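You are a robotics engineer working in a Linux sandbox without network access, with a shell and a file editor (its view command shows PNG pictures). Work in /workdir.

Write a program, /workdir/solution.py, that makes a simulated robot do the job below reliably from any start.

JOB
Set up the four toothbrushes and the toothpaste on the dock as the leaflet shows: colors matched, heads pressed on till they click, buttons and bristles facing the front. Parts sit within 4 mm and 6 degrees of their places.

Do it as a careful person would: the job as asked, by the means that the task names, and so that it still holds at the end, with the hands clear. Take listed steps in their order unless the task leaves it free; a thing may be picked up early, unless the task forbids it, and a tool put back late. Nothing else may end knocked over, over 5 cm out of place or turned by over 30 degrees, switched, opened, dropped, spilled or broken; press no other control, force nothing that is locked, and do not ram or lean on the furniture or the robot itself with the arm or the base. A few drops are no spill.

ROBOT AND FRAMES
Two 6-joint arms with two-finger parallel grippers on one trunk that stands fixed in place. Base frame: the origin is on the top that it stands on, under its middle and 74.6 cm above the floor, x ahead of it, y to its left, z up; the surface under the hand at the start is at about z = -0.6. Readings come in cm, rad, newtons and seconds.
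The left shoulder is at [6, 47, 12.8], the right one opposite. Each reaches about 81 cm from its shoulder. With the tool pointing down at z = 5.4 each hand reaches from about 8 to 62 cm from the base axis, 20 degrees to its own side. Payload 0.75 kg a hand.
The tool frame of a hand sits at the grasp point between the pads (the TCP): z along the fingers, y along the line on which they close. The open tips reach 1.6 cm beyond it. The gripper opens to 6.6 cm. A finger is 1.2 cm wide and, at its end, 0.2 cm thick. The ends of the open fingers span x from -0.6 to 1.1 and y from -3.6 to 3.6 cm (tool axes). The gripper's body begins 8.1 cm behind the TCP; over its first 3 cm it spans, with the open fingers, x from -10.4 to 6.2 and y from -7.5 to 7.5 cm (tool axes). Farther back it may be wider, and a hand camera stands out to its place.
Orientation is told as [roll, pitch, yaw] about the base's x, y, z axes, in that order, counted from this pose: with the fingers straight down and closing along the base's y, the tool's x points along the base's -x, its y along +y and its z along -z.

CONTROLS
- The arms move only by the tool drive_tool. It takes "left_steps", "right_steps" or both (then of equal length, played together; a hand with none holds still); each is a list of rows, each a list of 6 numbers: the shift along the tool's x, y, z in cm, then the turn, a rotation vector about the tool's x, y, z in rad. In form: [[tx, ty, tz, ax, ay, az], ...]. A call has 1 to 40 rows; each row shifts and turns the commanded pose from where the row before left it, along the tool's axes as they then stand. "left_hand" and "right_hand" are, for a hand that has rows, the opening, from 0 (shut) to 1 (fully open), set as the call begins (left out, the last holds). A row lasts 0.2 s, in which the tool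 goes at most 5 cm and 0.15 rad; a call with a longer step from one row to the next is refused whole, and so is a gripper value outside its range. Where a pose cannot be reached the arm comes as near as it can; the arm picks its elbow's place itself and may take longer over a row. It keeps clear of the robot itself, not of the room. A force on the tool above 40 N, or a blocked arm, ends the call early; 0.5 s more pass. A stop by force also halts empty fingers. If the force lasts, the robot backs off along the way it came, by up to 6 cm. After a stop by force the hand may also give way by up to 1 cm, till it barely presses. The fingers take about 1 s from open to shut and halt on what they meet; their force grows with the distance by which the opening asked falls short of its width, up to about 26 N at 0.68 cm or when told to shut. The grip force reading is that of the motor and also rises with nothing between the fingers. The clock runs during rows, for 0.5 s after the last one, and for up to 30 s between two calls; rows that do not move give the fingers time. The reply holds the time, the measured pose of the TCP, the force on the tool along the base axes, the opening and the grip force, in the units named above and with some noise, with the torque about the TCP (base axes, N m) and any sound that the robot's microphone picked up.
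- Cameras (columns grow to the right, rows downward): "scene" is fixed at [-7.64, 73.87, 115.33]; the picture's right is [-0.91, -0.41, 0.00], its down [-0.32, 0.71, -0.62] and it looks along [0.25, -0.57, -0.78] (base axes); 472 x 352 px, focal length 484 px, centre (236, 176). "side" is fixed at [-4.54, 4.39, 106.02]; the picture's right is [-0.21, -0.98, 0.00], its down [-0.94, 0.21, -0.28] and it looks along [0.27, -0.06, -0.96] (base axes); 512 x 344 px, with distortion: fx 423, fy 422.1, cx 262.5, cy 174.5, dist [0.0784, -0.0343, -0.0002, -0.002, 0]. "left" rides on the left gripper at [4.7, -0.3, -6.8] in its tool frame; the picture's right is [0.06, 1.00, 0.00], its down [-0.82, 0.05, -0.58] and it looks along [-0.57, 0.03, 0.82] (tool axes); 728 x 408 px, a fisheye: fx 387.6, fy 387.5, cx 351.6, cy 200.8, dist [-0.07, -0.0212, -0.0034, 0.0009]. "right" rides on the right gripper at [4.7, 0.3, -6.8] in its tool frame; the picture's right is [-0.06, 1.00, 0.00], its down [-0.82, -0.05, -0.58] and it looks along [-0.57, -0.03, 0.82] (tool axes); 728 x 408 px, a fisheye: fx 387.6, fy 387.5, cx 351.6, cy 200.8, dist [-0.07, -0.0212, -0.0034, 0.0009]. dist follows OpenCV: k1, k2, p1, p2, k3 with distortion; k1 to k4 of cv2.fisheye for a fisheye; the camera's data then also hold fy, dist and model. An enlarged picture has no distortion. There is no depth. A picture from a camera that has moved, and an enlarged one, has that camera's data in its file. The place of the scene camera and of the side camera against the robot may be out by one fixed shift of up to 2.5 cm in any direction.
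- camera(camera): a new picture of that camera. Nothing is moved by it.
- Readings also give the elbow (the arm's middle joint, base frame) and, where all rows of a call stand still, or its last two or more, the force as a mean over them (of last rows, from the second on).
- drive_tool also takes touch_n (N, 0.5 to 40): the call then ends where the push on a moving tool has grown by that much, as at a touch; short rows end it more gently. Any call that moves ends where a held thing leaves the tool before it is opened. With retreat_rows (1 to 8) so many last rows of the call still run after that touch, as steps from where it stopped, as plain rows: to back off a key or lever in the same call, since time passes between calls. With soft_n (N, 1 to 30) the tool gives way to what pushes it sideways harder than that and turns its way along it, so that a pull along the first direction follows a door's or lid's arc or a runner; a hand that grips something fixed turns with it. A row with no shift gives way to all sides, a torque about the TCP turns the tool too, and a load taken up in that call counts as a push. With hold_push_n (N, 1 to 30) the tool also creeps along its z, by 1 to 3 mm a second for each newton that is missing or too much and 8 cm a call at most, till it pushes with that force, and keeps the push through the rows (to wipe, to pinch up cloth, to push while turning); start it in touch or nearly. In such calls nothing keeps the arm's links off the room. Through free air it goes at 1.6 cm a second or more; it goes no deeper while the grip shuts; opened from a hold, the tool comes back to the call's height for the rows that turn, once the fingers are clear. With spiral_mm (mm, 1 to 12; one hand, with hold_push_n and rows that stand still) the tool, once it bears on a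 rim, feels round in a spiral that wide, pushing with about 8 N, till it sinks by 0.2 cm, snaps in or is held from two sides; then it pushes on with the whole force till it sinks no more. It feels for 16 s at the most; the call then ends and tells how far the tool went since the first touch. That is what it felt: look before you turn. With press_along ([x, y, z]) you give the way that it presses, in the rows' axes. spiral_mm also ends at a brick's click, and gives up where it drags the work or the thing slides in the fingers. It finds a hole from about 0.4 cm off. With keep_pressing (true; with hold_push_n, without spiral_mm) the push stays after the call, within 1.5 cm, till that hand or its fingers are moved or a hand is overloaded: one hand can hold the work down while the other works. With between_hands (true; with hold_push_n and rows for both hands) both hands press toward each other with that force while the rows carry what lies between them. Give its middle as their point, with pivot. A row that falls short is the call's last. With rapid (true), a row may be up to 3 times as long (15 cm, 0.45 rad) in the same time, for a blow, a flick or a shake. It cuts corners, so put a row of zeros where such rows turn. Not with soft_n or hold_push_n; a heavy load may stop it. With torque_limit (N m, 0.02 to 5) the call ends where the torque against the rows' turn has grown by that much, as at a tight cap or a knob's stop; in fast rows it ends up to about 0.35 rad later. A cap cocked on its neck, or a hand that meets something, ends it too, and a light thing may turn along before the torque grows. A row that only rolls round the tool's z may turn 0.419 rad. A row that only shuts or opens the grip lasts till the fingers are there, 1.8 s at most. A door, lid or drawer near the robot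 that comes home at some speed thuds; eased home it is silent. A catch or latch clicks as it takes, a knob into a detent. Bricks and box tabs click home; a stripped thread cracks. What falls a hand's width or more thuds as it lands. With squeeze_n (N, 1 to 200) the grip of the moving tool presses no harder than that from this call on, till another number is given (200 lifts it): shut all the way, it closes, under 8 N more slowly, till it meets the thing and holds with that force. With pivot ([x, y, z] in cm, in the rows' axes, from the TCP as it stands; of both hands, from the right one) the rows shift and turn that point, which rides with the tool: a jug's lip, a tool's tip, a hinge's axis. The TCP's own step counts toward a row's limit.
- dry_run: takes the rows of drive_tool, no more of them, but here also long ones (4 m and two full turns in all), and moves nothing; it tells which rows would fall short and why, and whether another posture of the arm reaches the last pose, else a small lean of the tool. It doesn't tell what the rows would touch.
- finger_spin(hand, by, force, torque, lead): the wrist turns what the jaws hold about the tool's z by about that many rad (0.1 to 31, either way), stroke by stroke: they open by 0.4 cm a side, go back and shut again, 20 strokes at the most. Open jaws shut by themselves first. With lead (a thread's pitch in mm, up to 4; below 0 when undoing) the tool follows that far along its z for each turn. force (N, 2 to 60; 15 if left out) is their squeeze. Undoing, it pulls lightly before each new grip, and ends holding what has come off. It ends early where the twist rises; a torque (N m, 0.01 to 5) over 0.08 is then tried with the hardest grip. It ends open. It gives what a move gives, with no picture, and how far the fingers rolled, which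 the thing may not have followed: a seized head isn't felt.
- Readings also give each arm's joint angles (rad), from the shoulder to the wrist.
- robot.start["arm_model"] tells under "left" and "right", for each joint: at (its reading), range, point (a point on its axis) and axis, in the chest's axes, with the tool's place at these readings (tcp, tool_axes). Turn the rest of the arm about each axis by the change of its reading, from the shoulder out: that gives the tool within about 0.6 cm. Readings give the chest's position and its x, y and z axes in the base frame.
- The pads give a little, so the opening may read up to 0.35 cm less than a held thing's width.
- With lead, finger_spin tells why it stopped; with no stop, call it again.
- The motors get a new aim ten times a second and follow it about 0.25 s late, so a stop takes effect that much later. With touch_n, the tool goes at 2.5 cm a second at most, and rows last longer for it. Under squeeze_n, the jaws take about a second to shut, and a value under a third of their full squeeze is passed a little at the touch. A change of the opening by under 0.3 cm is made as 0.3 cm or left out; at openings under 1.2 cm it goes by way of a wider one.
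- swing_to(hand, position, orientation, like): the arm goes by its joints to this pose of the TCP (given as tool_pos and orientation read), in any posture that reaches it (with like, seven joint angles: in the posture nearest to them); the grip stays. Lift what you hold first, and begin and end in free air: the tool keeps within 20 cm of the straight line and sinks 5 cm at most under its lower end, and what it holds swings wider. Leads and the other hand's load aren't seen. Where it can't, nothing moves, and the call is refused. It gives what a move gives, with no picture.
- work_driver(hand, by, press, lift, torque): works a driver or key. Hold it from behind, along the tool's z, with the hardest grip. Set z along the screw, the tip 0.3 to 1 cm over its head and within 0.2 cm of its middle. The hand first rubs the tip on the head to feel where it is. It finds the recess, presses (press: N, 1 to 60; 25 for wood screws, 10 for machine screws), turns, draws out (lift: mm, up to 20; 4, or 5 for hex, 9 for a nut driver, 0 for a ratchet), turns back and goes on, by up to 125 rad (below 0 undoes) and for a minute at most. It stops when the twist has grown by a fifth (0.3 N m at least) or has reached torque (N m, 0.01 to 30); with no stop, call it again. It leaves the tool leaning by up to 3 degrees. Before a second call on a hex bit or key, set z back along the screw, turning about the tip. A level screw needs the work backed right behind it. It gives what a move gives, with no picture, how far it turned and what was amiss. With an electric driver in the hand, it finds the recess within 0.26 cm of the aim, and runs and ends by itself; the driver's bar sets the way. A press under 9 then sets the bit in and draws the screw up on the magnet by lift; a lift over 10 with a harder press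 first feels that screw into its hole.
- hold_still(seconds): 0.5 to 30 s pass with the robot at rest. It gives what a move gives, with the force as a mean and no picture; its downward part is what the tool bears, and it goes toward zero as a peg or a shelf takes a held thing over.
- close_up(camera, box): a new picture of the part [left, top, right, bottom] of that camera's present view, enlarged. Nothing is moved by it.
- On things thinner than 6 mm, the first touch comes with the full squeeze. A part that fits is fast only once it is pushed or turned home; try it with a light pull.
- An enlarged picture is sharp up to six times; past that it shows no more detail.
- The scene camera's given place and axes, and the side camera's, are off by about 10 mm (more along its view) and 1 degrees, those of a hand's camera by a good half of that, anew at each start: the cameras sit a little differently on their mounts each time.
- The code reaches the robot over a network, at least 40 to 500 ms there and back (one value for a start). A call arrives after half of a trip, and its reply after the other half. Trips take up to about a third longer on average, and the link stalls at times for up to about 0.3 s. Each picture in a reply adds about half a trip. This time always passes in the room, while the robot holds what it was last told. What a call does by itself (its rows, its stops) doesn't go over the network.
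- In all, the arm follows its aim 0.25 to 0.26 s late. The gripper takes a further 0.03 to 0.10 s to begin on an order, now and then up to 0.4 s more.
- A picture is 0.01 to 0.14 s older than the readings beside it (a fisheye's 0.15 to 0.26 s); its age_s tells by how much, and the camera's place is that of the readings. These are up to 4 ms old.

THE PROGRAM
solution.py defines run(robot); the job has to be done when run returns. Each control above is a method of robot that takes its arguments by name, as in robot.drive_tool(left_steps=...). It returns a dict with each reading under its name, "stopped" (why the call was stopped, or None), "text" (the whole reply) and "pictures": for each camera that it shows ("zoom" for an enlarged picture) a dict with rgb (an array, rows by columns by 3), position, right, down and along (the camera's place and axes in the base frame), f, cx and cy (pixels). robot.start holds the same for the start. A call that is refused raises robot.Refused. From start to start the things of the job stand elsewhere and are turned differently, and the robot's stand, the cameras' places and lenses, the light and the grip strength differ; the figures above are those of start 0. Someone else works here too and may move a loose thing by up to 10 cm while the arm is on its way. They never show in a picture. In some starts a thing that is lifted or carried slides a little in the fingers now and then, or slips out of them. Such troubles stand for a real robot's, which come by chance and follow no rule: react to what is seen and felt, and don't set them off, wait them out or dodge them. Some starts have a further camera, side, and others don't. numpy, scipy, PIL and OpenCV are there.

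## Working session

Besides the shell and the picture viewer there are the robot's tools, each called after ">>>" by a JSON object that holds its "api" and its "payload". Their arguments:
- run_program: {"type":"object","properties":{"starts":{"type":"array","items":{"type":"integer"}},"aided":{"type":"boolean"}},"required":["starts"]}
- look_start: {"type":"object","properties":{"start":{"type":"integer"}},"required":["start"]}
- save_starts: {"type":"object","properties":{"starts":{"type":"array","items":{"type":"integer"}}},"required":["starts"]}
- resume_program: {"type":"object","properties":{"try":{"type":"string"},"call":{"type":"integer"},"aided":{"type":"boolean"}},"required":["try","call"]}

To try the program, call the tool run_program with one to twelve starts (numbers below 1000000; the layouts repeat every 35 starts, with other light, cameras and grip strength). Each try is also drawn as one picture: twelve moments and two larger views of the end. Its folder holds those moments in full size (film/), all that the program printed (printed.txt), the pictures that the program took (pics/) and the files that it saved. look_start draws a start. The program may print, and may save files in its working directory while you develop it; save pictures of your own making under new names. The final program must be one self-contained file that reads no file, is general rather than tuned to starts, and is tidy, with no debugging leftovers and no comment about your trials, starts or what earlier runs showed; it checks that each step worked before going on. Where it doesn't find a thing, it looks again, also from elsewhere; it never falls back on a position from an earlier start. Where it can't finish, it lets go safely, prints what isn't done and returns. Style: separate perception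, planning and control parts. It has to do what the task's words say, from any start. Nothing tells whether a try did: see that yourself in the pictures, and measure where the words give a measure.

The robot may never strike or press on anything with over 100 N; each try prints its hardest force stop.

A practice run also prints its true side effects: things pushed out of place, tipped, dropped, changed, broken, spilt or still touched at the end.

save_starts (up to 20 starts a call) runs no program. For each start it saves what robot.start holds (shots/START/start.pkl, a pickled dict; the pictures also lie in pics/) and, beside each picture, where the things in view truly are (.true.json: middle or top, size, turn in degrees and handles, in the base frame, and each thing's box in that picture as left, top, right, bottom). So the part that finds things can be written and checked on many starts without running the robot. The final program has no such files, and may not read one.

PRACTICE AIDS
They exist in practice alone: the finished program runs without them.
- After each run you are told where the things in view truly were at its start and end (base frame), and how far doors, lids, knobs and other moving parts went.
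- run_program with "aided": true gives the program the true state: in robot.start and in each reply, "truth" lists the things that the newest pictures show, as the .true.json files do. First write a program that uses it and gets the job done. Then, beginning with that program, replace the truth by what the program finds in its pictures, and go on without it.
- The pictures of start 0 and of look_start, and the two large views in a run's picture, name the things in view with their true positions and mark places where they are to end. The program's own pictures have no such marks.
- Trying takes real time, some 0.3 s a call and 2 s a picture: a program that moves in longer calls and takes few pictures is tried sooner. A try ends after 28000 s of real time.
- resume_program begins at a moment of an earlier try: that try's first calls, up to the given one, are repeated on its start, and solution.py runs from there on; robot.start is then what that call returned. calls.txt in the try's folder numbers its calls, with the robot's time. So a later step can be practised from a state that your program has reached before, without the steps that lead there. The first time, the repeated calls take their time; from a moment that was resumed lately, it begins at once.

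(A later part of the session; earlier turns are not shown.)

>>> {"api": "run_program", "payload": {"starts": [28,31,5], "aided": true}}

```text
start 28: the program ran to its end; ended at 497 s after 243 calls; force stops 0; side effects: none; picture: runs/020_start28/film.png
truly, at the start (base frame, cm): charging dock middle [34.5, 1.4, 1.7], turned -101.0 degrees; toothbrush handle middle [24.2, 26.7, 7.1], turned -129.0 degrees; marker ring middle [26.3, -30.5, 1.3], turned -101.0 degrees; head cover middle [27.9, 12.8, 3.8], turned -14.0 degrees; toothbrush handle middle [32.7, 23.0, 7.1], turned -113.0 degrees; marker ring middle [28.3, -19.7, 1.3], turned -101.0 degrees; head cover middle [40.4, -13.8, 3.8], turned -11.0 degrees; toothbrush handle middle [53.9, 33.4, 7.1], turned -123.0 degrees; marker ring middle [25.2, -35.9, 1.3], turned -101.0 degrees; head cover middle [12.3, -9.5, 3.8], turned -156.0 degrees; toothbrush handle middle [45.5, 14.9, 7.1], turned -78.0 degrees; marker ring middle [27.3, -25.1, 1.3], turned -101.0 degrees; head cover middle [40.3, -23.4, 3.8], turned -117.0 degrees; toothpaste dispenser middle [17.3, 20.6, 6.7], turned -163.0 degrees; brush head middle [21.1, -25.2, 1.1], turned -175.0 degrees; brush head middle [19.8, -34.9, 4.2], turned -101.0 degrees
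truly, at the end (base frame, cm): charging dock middle [34.5, 1.4, 1.7], turned -101.0 degrees; toothbrush handle middle [24.2, 26.7, 7.1], turned -129.0 degrees; marker ring middle [26.3, -30.5, 1.3], turned -101.0 degrees; head cover middle [27.9, 12.8, 3.8], turned -14.0 degrees; toothbrush handle middle [32.7, 23.0, 7.1], turned -113.0 degrees; marker ring middle [28.3, -19.7, 1.3], turned -101.0 degrees; head cover middle [40.4, -13.8, 3.8], turned -11.0 degrees; toothbrush handle middle [53.9, 33.4, 7.1], turned -123.0 degrees; marker ring middle [25.2, -35.9, 1.3], turned -101.0 degrees; head cover middle [12.3, -9.5, 3.8], turned -156.0 degrees; toothbrush handle middle [45.5, 14.9, 7.1], turned -78.0 degrees; marker ring middle [27.3, -25.1, 1.3], turned -101.0 degrees; head cover middle [40.3, -23.4, 3.8], turned -117.0 degrees; toothpaste dispenser middle [17.3, 20.6, 6.7], turned -163.0 degrees; brush head middle [21.1, -25.2, 1.1], turned -175.0 degrees; brush head middle [19.8, -34.9, 4.2], turned -101.0 degrees

start 31: the program ran to its end; ended at 199 s after 112 calls; force stops 0; side effects: none; picture: runs/020_start31/film.png
truly, at the start (base frame, cm): charging dock middle [34.0, 15.8, 1.7], turned -78.0 degrees; toothbrush handle middle [18.0, 27.0, 7.1], turned -81.0 degrees; marker ring middle [37.7, -21.5, 1.3], turned -64.0 degrees; head cover middle [48.8, -4.7, 3.8], turned -126.0 degrees; toothbrush handle middle [25.3, 35.7, 7.1], turned -104.0 degrees; marker ring middle [32.9, -11.6, 1.3], turned -64.0 degrees; head cover middle [43.7, 8.5, 3.8], turned -82.0 degrees; toothbrush handle middle [30.7, 46.6, 7.1], turned -108.0 degrees; marker ring middle [40.1, -26.4, 1.3], turned -64.0 degrees; head cover middle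 [26.1, 1.2, 3.8], turned 55.0 degrees; toothbrush handle middle [41.0, 27.9, 7.1], turned -88.0 degrees; marker ring middle [35.3, -16.5, 1.3], turned -64.0 degrees; head cover middle [50.4, 1.7, 3.8], turned -88.0 degrees; toothpaste dispenser middle [9.8, 13.8, 6.7], turned -117.0 degrees; brush head middle [27.7, -12.7, 1.0], turned 113.0 degrees; brush head middle [35.2, -28.8, 4.2], turned -64.0 degrees
truly, at the end (base frame, cm): charging dock middle [34.0, 15.8, 1.7], turned -78.0 degrees; toothbrush handle middle [18.0, 27.0, 7.1], turned -81.0 degrees; marker ring middle [37.7, -21.5, 1.3], turned -64.0 degrees; head cover middle [48.8, -4.7, 3.8], turned -126.0 degrees; toothbrush handle middle [25.3, 35.7, 7.1], turned -104.0 degrees; marker ring middle [32.9, -11.6, 1.3], turned -64.0 degrees; head cover middle [43.7, 8.5, 3.8], turned -82.0 degrees; toothbrush handle middle [30.7, 46.6, 7.1], turned -108.0 degrees; marker ring middle [40.1, -26.4, 1.3], turned -64.0 degrees; head cover middle [26.1, 1.2, 3.8], turned 55.0 degrees; toothbrush handle middle [41.0, 27.9, 7.1], turned -88.0 degrees; marker ring middle [35.3, -16.5, 1.3], turned -64.0 degrees; head cover middle [50.4, 1.7, 3.8], turned -88.0 degrees; toothpaste dispenser middle [9.8, 13.8, 6.7], turned -117.0 degrees; brush head middle [27.7, -12.7, 1.0], turned 113.0 degrees; brush head middle [35.2, -28.8, 4.2], turned -64.0 degrees
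m, q)
    ~~~~~~~~~~~^^^^^^^^
  File "solution.py", line 1405, in travel
    arm.follow(self.space(arm).path(arm.q, q), 0.8 if arm.load else 1)
               ~~~~~~~~~~~~~~~~~~~~^^^^^^^^^^
  File "solution.py", line 1047, in path
    raise Setback('no clear path')
<run_path>.Setback: no clear path

start 5: the program ran to its end; ended at 215 s after 117 calls; force stops 0; side effects: none; picture: runs/020_start5/film.png
truly, at the start (base frame, cm): charging dock middle [29.6, 5.6, 1.8], turned 13.0 degrees; toothbrush handle middle [24.4, 33.6, 7.2], turned -76.0 degrees; marker ring middle [28.6, -33.5, 1.5], turned -99.0 degrees; head cover middle [39.6, -43.7, 1.0], turned -122.0 degrees; toothbrush handle middle [23.0, 21.2, 7.2], turned -66.0 degrees; marker ring middle [30.3, -22.7, 1.5], turned -99.0 degrees; head cover middle [15.9, -29.8, 3.9], turned -129.0 degrees; toothbrush handle middle [50.6, 27.8, 7.2], turned -129.0 degrees; marker ring middle [27.7, -38.9, 1.5], turned -99.0 degrees; head cover middle [36.7, -13.0, 3.9], turned -125.0 degrees; toothbrush handle middle [47.0, 19.0, 7.2], turned -120.0 degrees; marker ring middle [29.5, -28.1, 1.5], turned -99.0 degrees; head cover middle [47.5, -31.9, 3.9], turned -95.0 degrees; toothpaste dispenser middle [30.3, 22.8, 6.8], turned -7.0 degrees; brush head middle [24.1, -23.0, 1.3], turned 152.0 degrees; brush head middle [22.4, -42.5, 0.9], turned -110.0 degrees
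truly, at the end (base frame, cm): charging dock middle [29.6, 5.6, 1.8], turned 13.0 degrees; toothbrush handle middle [24.4, 33.6, 7.2], turned -76.0 degrees; marker ring middle [28.6, -33.5, 1.5], turned -99.0 degrees; head cover middle [39.6, -43.7, 1.0], turned -122.0 degrees; toothbrush handle middle [23.0, 21.2, 7.2], turned -66.0 degrees; marker ring middle [30.3, -22.7, 1.5], turned -99.0 degrees; head cover middle [15.9, -29.8, 3.9], turned -129.0 degrees; toothbrush handle middle [50.6, 27.8, 7.2], turned -129.0 degrees; marker ring middle [27.7, -38.9, 1.5], turned -99.0 degrees; head cover middle [36.7, -13.0, 3.9], turned -125.0 degrees; toothbrush handle middle [47.0, 19.0, 7.2], turned -120.0 degrees; marker ring middle [29.5, -28.1, 1.5], turned -99.0 degrees; head cover middle [47.5, -31.9, 3.9], turned -95.0 degrees; toothpaste dispenser middle [30.3, 22.8, 6.8], turned -7.0 degrees; brush head middle [24.1, -23.0, 1.3], turned 152.0 degrees; brush head middle [22.4, -42.5, 0.9], turned -110.0 degrees
```

```bash
cd /workdir/runs; cut -c1-150 020_start5/log.txt | grep -v ' cal '; for s in 28 31; do grep -E 'large|FOUND|fingers|CONTRA' 020_start$s/log.txt | cut -c1-120 | tail -28; grep -c ' cal ' 020_start$s/log.txt; done
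```

```text
  25   50.1     4 fingers 0.954 [-0.026 -0.052  0.007  0.003  0.013 -0.004]
  44  100.1     8 fingers 0.956 [ 0.01  -0.045 -0.028 -0.     0.012 -0.006]
  44  100.1     8 state [-0.003 -0.002 -0.01  -0.006  0.019 -0.049  0.164 -0.251 -0.308 -0.     0.009 -0.002  0.241  0.103  0.327 -0.003 -0.008 -0.006
  0.005  0.006 -0.009 -0.062  0.754  0.006  0.001  0.005 29.372  5.149  0.214] cost 23.578
  44  100.1    11 large white leaflet 0.858 0.99
  44  100.1    13 large wood tray 0.78 1.0
  48  116.6    14    colour [0.277 0.185] [0. 1. 0. 0. 0.]
  48  116.6    14   guess handle False 0.907 0.88 1.0 pink [22.88  20.764  0.052]
  49  116.6    14   guess head False 0.589 0.277 0.847 None [ 23.7   -20.35    0.802]
  50  116.6    15   guess head True 0.497 0.261 1.0 None [ 39.021 -20.774   1.21 ]
  51  116.6    16   guess head True 0.538 0.393 0.863 None [ 24.159 -24.665   1.569]
  52  116.6    16    colour [-0.762 -0.551] [0.    0.    1.    0.    0.253]
  52  116.6    16   guess head True 0.694 0.875 1.0 green [ 25.469 -14.808   1.031]
  53  116.6    16   guess head True 0.509 0.304 1.0 None [ 36.889 -18.635   1.975]
  54  116.6    16   guess head True 0.414 0.216 0.835 None [8.244 3.316 1.809]
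  55  116.6    16    colour [-0.155  0.131] [0.216 0.    0.    0.    0.06 ]
  55  116.6    16   guess cover False 0.528 0.69 1.0 clear [ 36.474 -14.053  -0.261]
  56  116.6    17   guess cover True 0.613 0.48 1.0 None [ 22.481 -25.733   3.153]
  59  126.8    17    colour [-1.234  0.036] [0.09 0.   0.18 0.   1.  ]
  59  126.8    17   guess toothpaste False 0.896 0.884 1.0 teal [30.254 22.285  0.104]
  60  126.8    17    colour [-0.691  0.752] [1.    0.    0.    0.    0.111]
  60  126.8    17   guess handle False 0.909 0.915 1.0 blue [24.384 33.034 -0.005]
  61  126.8    18   guess head False 0.438 0.172 1.0 None [48.748 15.992 -0.016]
  62  126.8    18   guess head False 0.438 0.204 1.0 None [27.286 34.584  0.022]
  63  126.8    18   guess head False 0.459 0.211 1.0 None [49.74  10.374 -0.011]
  64  126.8    18   guess head True 0.575 0.264 1.0 None [50.513 10.273  1.156]
  65  126.8    19   guess head True 0.474 0.221 1.0 None [50.032 10.721  1.104]
  66  126.8    19   guess cover True 0.518 0.258 1.0 None [45.575 18.266  0.631]
  67  126.8    19   guess cover True 0.455 0.382 1.0 None [50.798  9.823  1.895]
  71  139.4    20    colour [-0.418 -0.548] [0.    0.    0.795 0.    0.   ]
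  71  139.4    20   guess ring False 0.794 0.765 1.0 green [ 26.886 -39.32    1.629]
  72  139.4    20    colour [-0.251  0.466] [0.546 0.    0.    0.    0.   ]
  72  139.4    20   guess ring False 0.814 0.726 1.0 blue [ 27.918 -33.804   1.457]
  73  139.4    20    colour [0.33  0.115] [0. 1. 0. 0. 0.]
  73  139.4    20   guess ring False 0.846 0.704 1.0 pink [ 29.762 -22.909   1.505]
  74  139.4    20    colour [ 0.407 -0.602] [0.    0.    0.    0.977 0.   ]
  74  139.4    20   guess ring False 0.821 0.73 1.0 orange [ 28.8   -28.39    1.542]
  75  139.4    20    colour [ 0.411 -0.626] [0.    0.    0.    0.985 0.   ]
  75  139.4    20   guess head False 0.881 0.884 1.0 orange [ 22.43  -32.866   0.933]
  76  139.4    20   guess head False 0.438 0.228 1.0 None [ 20.456 -24.252  -0.062]
  77  139.4    21    colour [-0.45   0.672] [0.864 0.    0.    0.    0.   ]
  77  139.4    21   guess head True 0.884 0.876 0.98 blue [ 23.107 -27.142   2.185]
  78  139.4    21   guess head True 0.5 0.347 0.855 None [ 22.811 -20.407   1.775]
  79  139.4    21   guess head True 0.421 0.237 1.0 None [ 33.127 -39.188   2.071]
  80  139.4    21    colour [-0.13   0.115] [0.187 0.    0.    0.    0.041]
  80  139.4    21   guess cover False 0.634 0.621 1.0 clear [ 15.172 -29.686   0.017]
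  81  139.4    21   guess cover True 0.454 0.432 0.885 None [ 34.038 -31.955   1.888]
  84  148.9    22   guess head True 0.532 0.343 0.729 None [ 67.025 -23.201   0.942]
  85  148.9    22    colour [-0.147  0.125] [0.205 0.    0.    0.    0.053]
  85  148.9    22   guess cover False 0.551 0.617 0.944 clear [ 47.009 -32.407   0.175]
  88  156.4    24   guess head False 0.486 0.2 1.0 None [ 19.935 -44.144  -0.048]
  89  156.4    25   guess head True 0.505 0.262 1.0 None [ 42.441 -46.263   1.917]
  90  156.4    26    colour [-0.085  0.075] [0.114 0.    0.    0.    0.037]
  90  156.4    26   guess cover True 0.478 0.643 1.0 clear [ 42.61  -46.023   1.676]
  94  168.2    28   guess head True 0.483 0.391 0.714 None [15.886 36.184  0.62 ]
  97  175.0    28    colour [-0.875 -0.697] [0.    0.    1.    0.    0.269]
  97  175.0    28   guess handle False 0.888 0.862 0.909 green [50.767 27.097 -0.084]
  98  175.0    29   guess head False 0.412 0.218 1.0 None [48.983 17.397 -0.039]
  99  175.0    30   guess head True 0.445 0.143 1.0 None [54.033 28.806  0.981]
 111  207.2    34   guess head True 0.521 0.331 1.0 None [ 32.89  -71.7     0.141]
 112  207.2    34   guess head True 0.406 0.283 1.0 None [ 33.312 -61.954  -0.307]
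 113  207.2    34    colour [0.241 0.109] [0.   0.96 0.   0.   0.  ]
 113  207.2    34   guess head True 0.864 0.692 0.773 pink [ 25.086 -41.318   2.433]
 117  214.5    34    colour [ 0.628 -0.619] [0. 0. 0. 1. 0.]
 117  214.5    34   guess handle False 0.91 0.899 1.0 orange [46.948 18.391  0.014]
 117  214.5    34 FOUND blue handle [24.4 33.   7.5] 0 | T [0.16 0.19 0.  ] tilt 0 dyaw -76.8
 117  214.5    34 FOUND pink handle [22.9 20.8  7.6] 0 | T [ 0.1   0.07 -0.05] tilt 0 dyaw -66.8
 117  214.5    34 FOUND green handle [50.8 27.1  7.4] 0 | T [-0.1  -0.03  0.08] tilt 0 dyaw -129.8
 117  214.5    34 FOUND orange handle [46.9 18.4  7.5] 0 | T [ 0.01 -0.08 -0.01] tilt 0 dyaw -120.8
 117  214.5    34 FOUND blue ring [ 27.9 -33.8   1.8] 1 | T [-0.06 -0.13 -0.01] tilt 0
 117  214.5    34 FOUND pink ring [ 29.8 -22.9   1.9] 1 | T [-0.07 -0.25 -0.05] tilt 0
 117  214.5    34 FOUND green ring [ 26.9 -39.3   2. ] 0 | T [-0.    0.   -0.18] tilt 0
 117  214.5    34 FOUND orange ring [ 28.8 -28.4   1.9] 1 | T [ 0.02 -0.15 -0.09] tilt 0
 117  214.5    34 FOUND blue head [ 23.4 -23.4   1.9] 95 | T [ 0.12 -0.01 -0.27] tilt 94
 117  214.5    34 FOUND pink head [ 21.7 -42.9   1.6] 103 | T [-0.2   0.05 -0.39] tilt 100
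 117  214.5    34 FOUND green head [ 29.1 -13.8   0.8] 93 
 117  214.5    34 FOUND orange head [ 22.5 -32.9   4.7] 1 
 117  214.5    34 FOUND clear cover [ 36.5 -14.    3.9] 0 | T [-0.26  0.5   0.26] tilt 0
 117  214.5    34 FOUND clear cover [ 15.2 -29.7   4.2] 1 | T [-0.   -0.32 -0.02] tilt 0
 117  214.5    34 FOUND clear cover [ 47.  -32.4   4.4] 0 | T [-0.22 -0.19 -0.18] tilt 0
 117  214.5    34 FOUND clear cover [ 38.9 -44.    1.9] 87 | T [-0.21 -0.26 -0.6 ] tilt 90
 117  214.5    34 FOUND teal toothpaste [30.3 22.3  7.2] 0 | T [ 0.04  0.05 -0.1 ] tilt 0
 117  214.5    34 CHECKPOINT setup
  25   57.5     4 fingers 0.953 [-0.031  0.022 -0.016  0.004  0.014 -0.   ]
  44  100.2     8 fingers 0.972 [ 0.018  0.087 -0.09   0.001  0.009 -0.01 ]
  44  100.2    11 large white leaflet 0.902 0.979
  44  100.2    12 large wood tray 0.784 0.992
 243  494.2    64 FOUND blue handle [23.9 26.6  7.5] 0 | T [ 0.06 -0.08 -0.01] tilt 0 dyaw -129.7
 243  494.2    64 FOUND pink handle [32.5 23.   7.5] 0 | T [-0.08 -0.2   0.04] tilt 0 dyaw -113.7
 243  494.2    64 FOUND green handle [53.9 32.9  7.5] 0 | T [-0.1   0.   -0.01] tilt 0 dyaw -123.7
 243  494.2    64 FOUND orange handle [45.3 14.6  7.5] 0 | T [-0.17 -0.15  0.03] tilt 0 dyaw -78.7
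 243  494.2    64 FOUND blue ring [ 25.7 -30.8   1.9] 0 | T [-0.32  0.09 -0.15] tilt 0
 243  494.2    64 FOUND pink ring [ 27.7 -20.    2. ] 1 | T [-0.19  0.1  -0.26] tilt 0
 243  494.2    64 FOUND green ring [ 24.6 -36.1   2. ] 1 | T [-0.42  0.05 -0.26] tilt 0
 243  494.2    64 FOUND orange ring [ 26.6 -25.4   2. ] 1 | T [-0.18  0.11 -0.3 ] tilt 0
 243  494.2    64 FOUND blue head [ 20.4 -25.4   1.8] 96 | T [-0.21  0.14 -0.34] tilt 94
 243  494.2    64 FOUND pink head [ 19.2 -34.9   4.7] 0 | T [-0.4  -0.06 -0.08] tilt 0 dyaw -101.7
 243  494.2    64 FOUND green head [23.4  1.7  0.8] 92 
 243  494.2    64 FOUND orange head [ 20.1 -29.5   4.7] 0 
 243  494.2    64 FOUND clear cover [ 39.7 -23.7   4.2] 0 | T [-0.24 -0.03 -0.03] tilt 0
 243  494.2    64 FOUND clear cover [ 39.9 -14.2   4.4] 0 | T [-0.18  0.06 -0.18] tilt 0
 243  494.2    64 FOUND clear cover [27.6 13.   4. ] 0 | T [-0.04 -0.43  0.24] tilt 0
 243  494.2    64 FOUND clear cover [10.  56.6  4.2] 0 
 243  494.2    64 FOUND teal toothpaste [17.  20.4  7.2] 0 | T [ 0.02  0.14 -0.11] tilt 0
18
  25   53.3     4 fingers 0.891 [-0.036  0.079 -0.053  0.004  0.023 -0.003]
  44  100.2     8 fingers 0.939 [ 0.12  -0.013 -0.102 -0.003  0.012  0.002]
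  44  100.2    10 large white leaflet 0.9 0.958
  44  100.2    11 large wood tray 0.818 1.0
 112  196.4    36 FOUND blue handle [18.5 26.7  7.6] 0 | T [ 0.09  0.07 -0.12] tilt 0 dyaw -81.8
 112  196.4    36 FOUND pink handle [25.7 35.1  7.5] 0 | T [0.29 0.19 0.03] tilt 0 dyaw -104.8
 112  196.4    36 FOUND green handle [31.3 46.1  7.4] 0 | T [0.25 0.09 0.11] tilt 0 dyaw -108.8
 112  196.4    36 FOUND orange handle [41.5 27.3  7.5] 1 | T [ 0.07 -0.04  0.05] tilt 0 dyaw -88.8
 112  196.4    36 FOUND blue ring [ 37.9 -21.8   1.9] 0 | T [-0.33 -0.22 -0.16] tilt 0
 112  196.4    36 FOUND pink ring
 112  196.4    36 FOUND green ring [ 40.3 -26.8   1.7] 1 | T [-0.41 -0.21 -0.03] tilt 0
 112  196.4    36 FOUND orange ring
 112  196.4    36 FOUND blue head [ 28.1 -13.3   1.6] 92 | T [-0.34  0.15 -0.21] tilt 90
 112  196.4    36 FOUND pink head [ 35.7 -29.4   4.6] 0 | T [-0.7   0.08 -0.02] tilt 0 dyaw -64.8
 112  196.4    36 FOUND green head [24.7 -8.7  1. ] 90 
 112  196.4    36 FOUND orange head [ 33.3 -24.4   4.6] 0 
 112  196.4    36 FOUND clear cover [26.4  0.5  4.1] 1 | T [-0.12  0.33  0.13] tilt 0
 112  196.4    36 FOUND clear cover [ -0.8 -38.    4.2] 1 
 112  196.4    36 FOUND clear cover [44.1  8.   4.2] 1 | T [-0.04 -0.16 -0.03] tilt 0
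 112  196.4    36 FOUND clear cover [49.1 -5.6  3.9] 1 | T [-0.14  0.24  0.28] tilt 0
 112  196.4    36 FOUND teal toothpaste [10.3 13.6  7.3] 0 | T [-0.1   0.07 -0.2 ] tilt 0
18
```

```bash
cd /workdir && wc -l src/*.py dev/*.py && ls runs | tail -20
```

```text
   118 src/00_geometry.py
    71 src/05_arm.py
   123 src/10_shapes.py
   184 src/15_models.py
    89 src/20_view.py
    88 src/30_fit.py
    79 src/35_search.py
    81 src/37_detect.py
    43 src/38_spin.py
    72 src/39_calibration.py
   110 src/50_paths.py
   121 src/55_grasps.py
   162 src/70_control.py
   240 src/80_job.py
   185 src/90_job.py
    12 dev/build.py
    16 dev/c4.py
    23 dev/c5.py
    45 dev/c6.py
    44 dev/cal1.py
    20 dev/cal2.py
    33 dev/cal3.py
    15 dev/e_all.py
    12 dev/e_find.py
    82 dev/e_h.py
     6 dev/e_survey.py
    71 dev/e_x.py
     8 dev/ed.py
    41 dev/g_dock.py
    30 dev/g_fing.py
    11 dev/g_hand.py
    30 dev/g_handle.py
    26 dev/g_head.py
    42 dev/g_parts.py
    84 dev/geo.py
    55 dev/hooks.py
    62 dev/k0.py
    16 dev/layouts.py
  1797 dev/lib.py
    11 dev/m0.py
    25 dev/m1.py
    12 dev/m2.py
    11 dev/m3.py
    13 dev/mock.py
    16 dev/mont.py
    31 dev/sv.py
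    15 dev/t.py
    15 dev/t2.py
    20 dev/t3.py
    13 dev/tr.py
  4529 total
012_start0
012_start15
012_start21
013_start15
014_start15
015_start15
016_start15
017_start15
018_start15
019_start12
019_start20
019_start28
019_start31
019_start5
019_start6
019_start7
019_start8
020_start28
020_start31
020_start5
```

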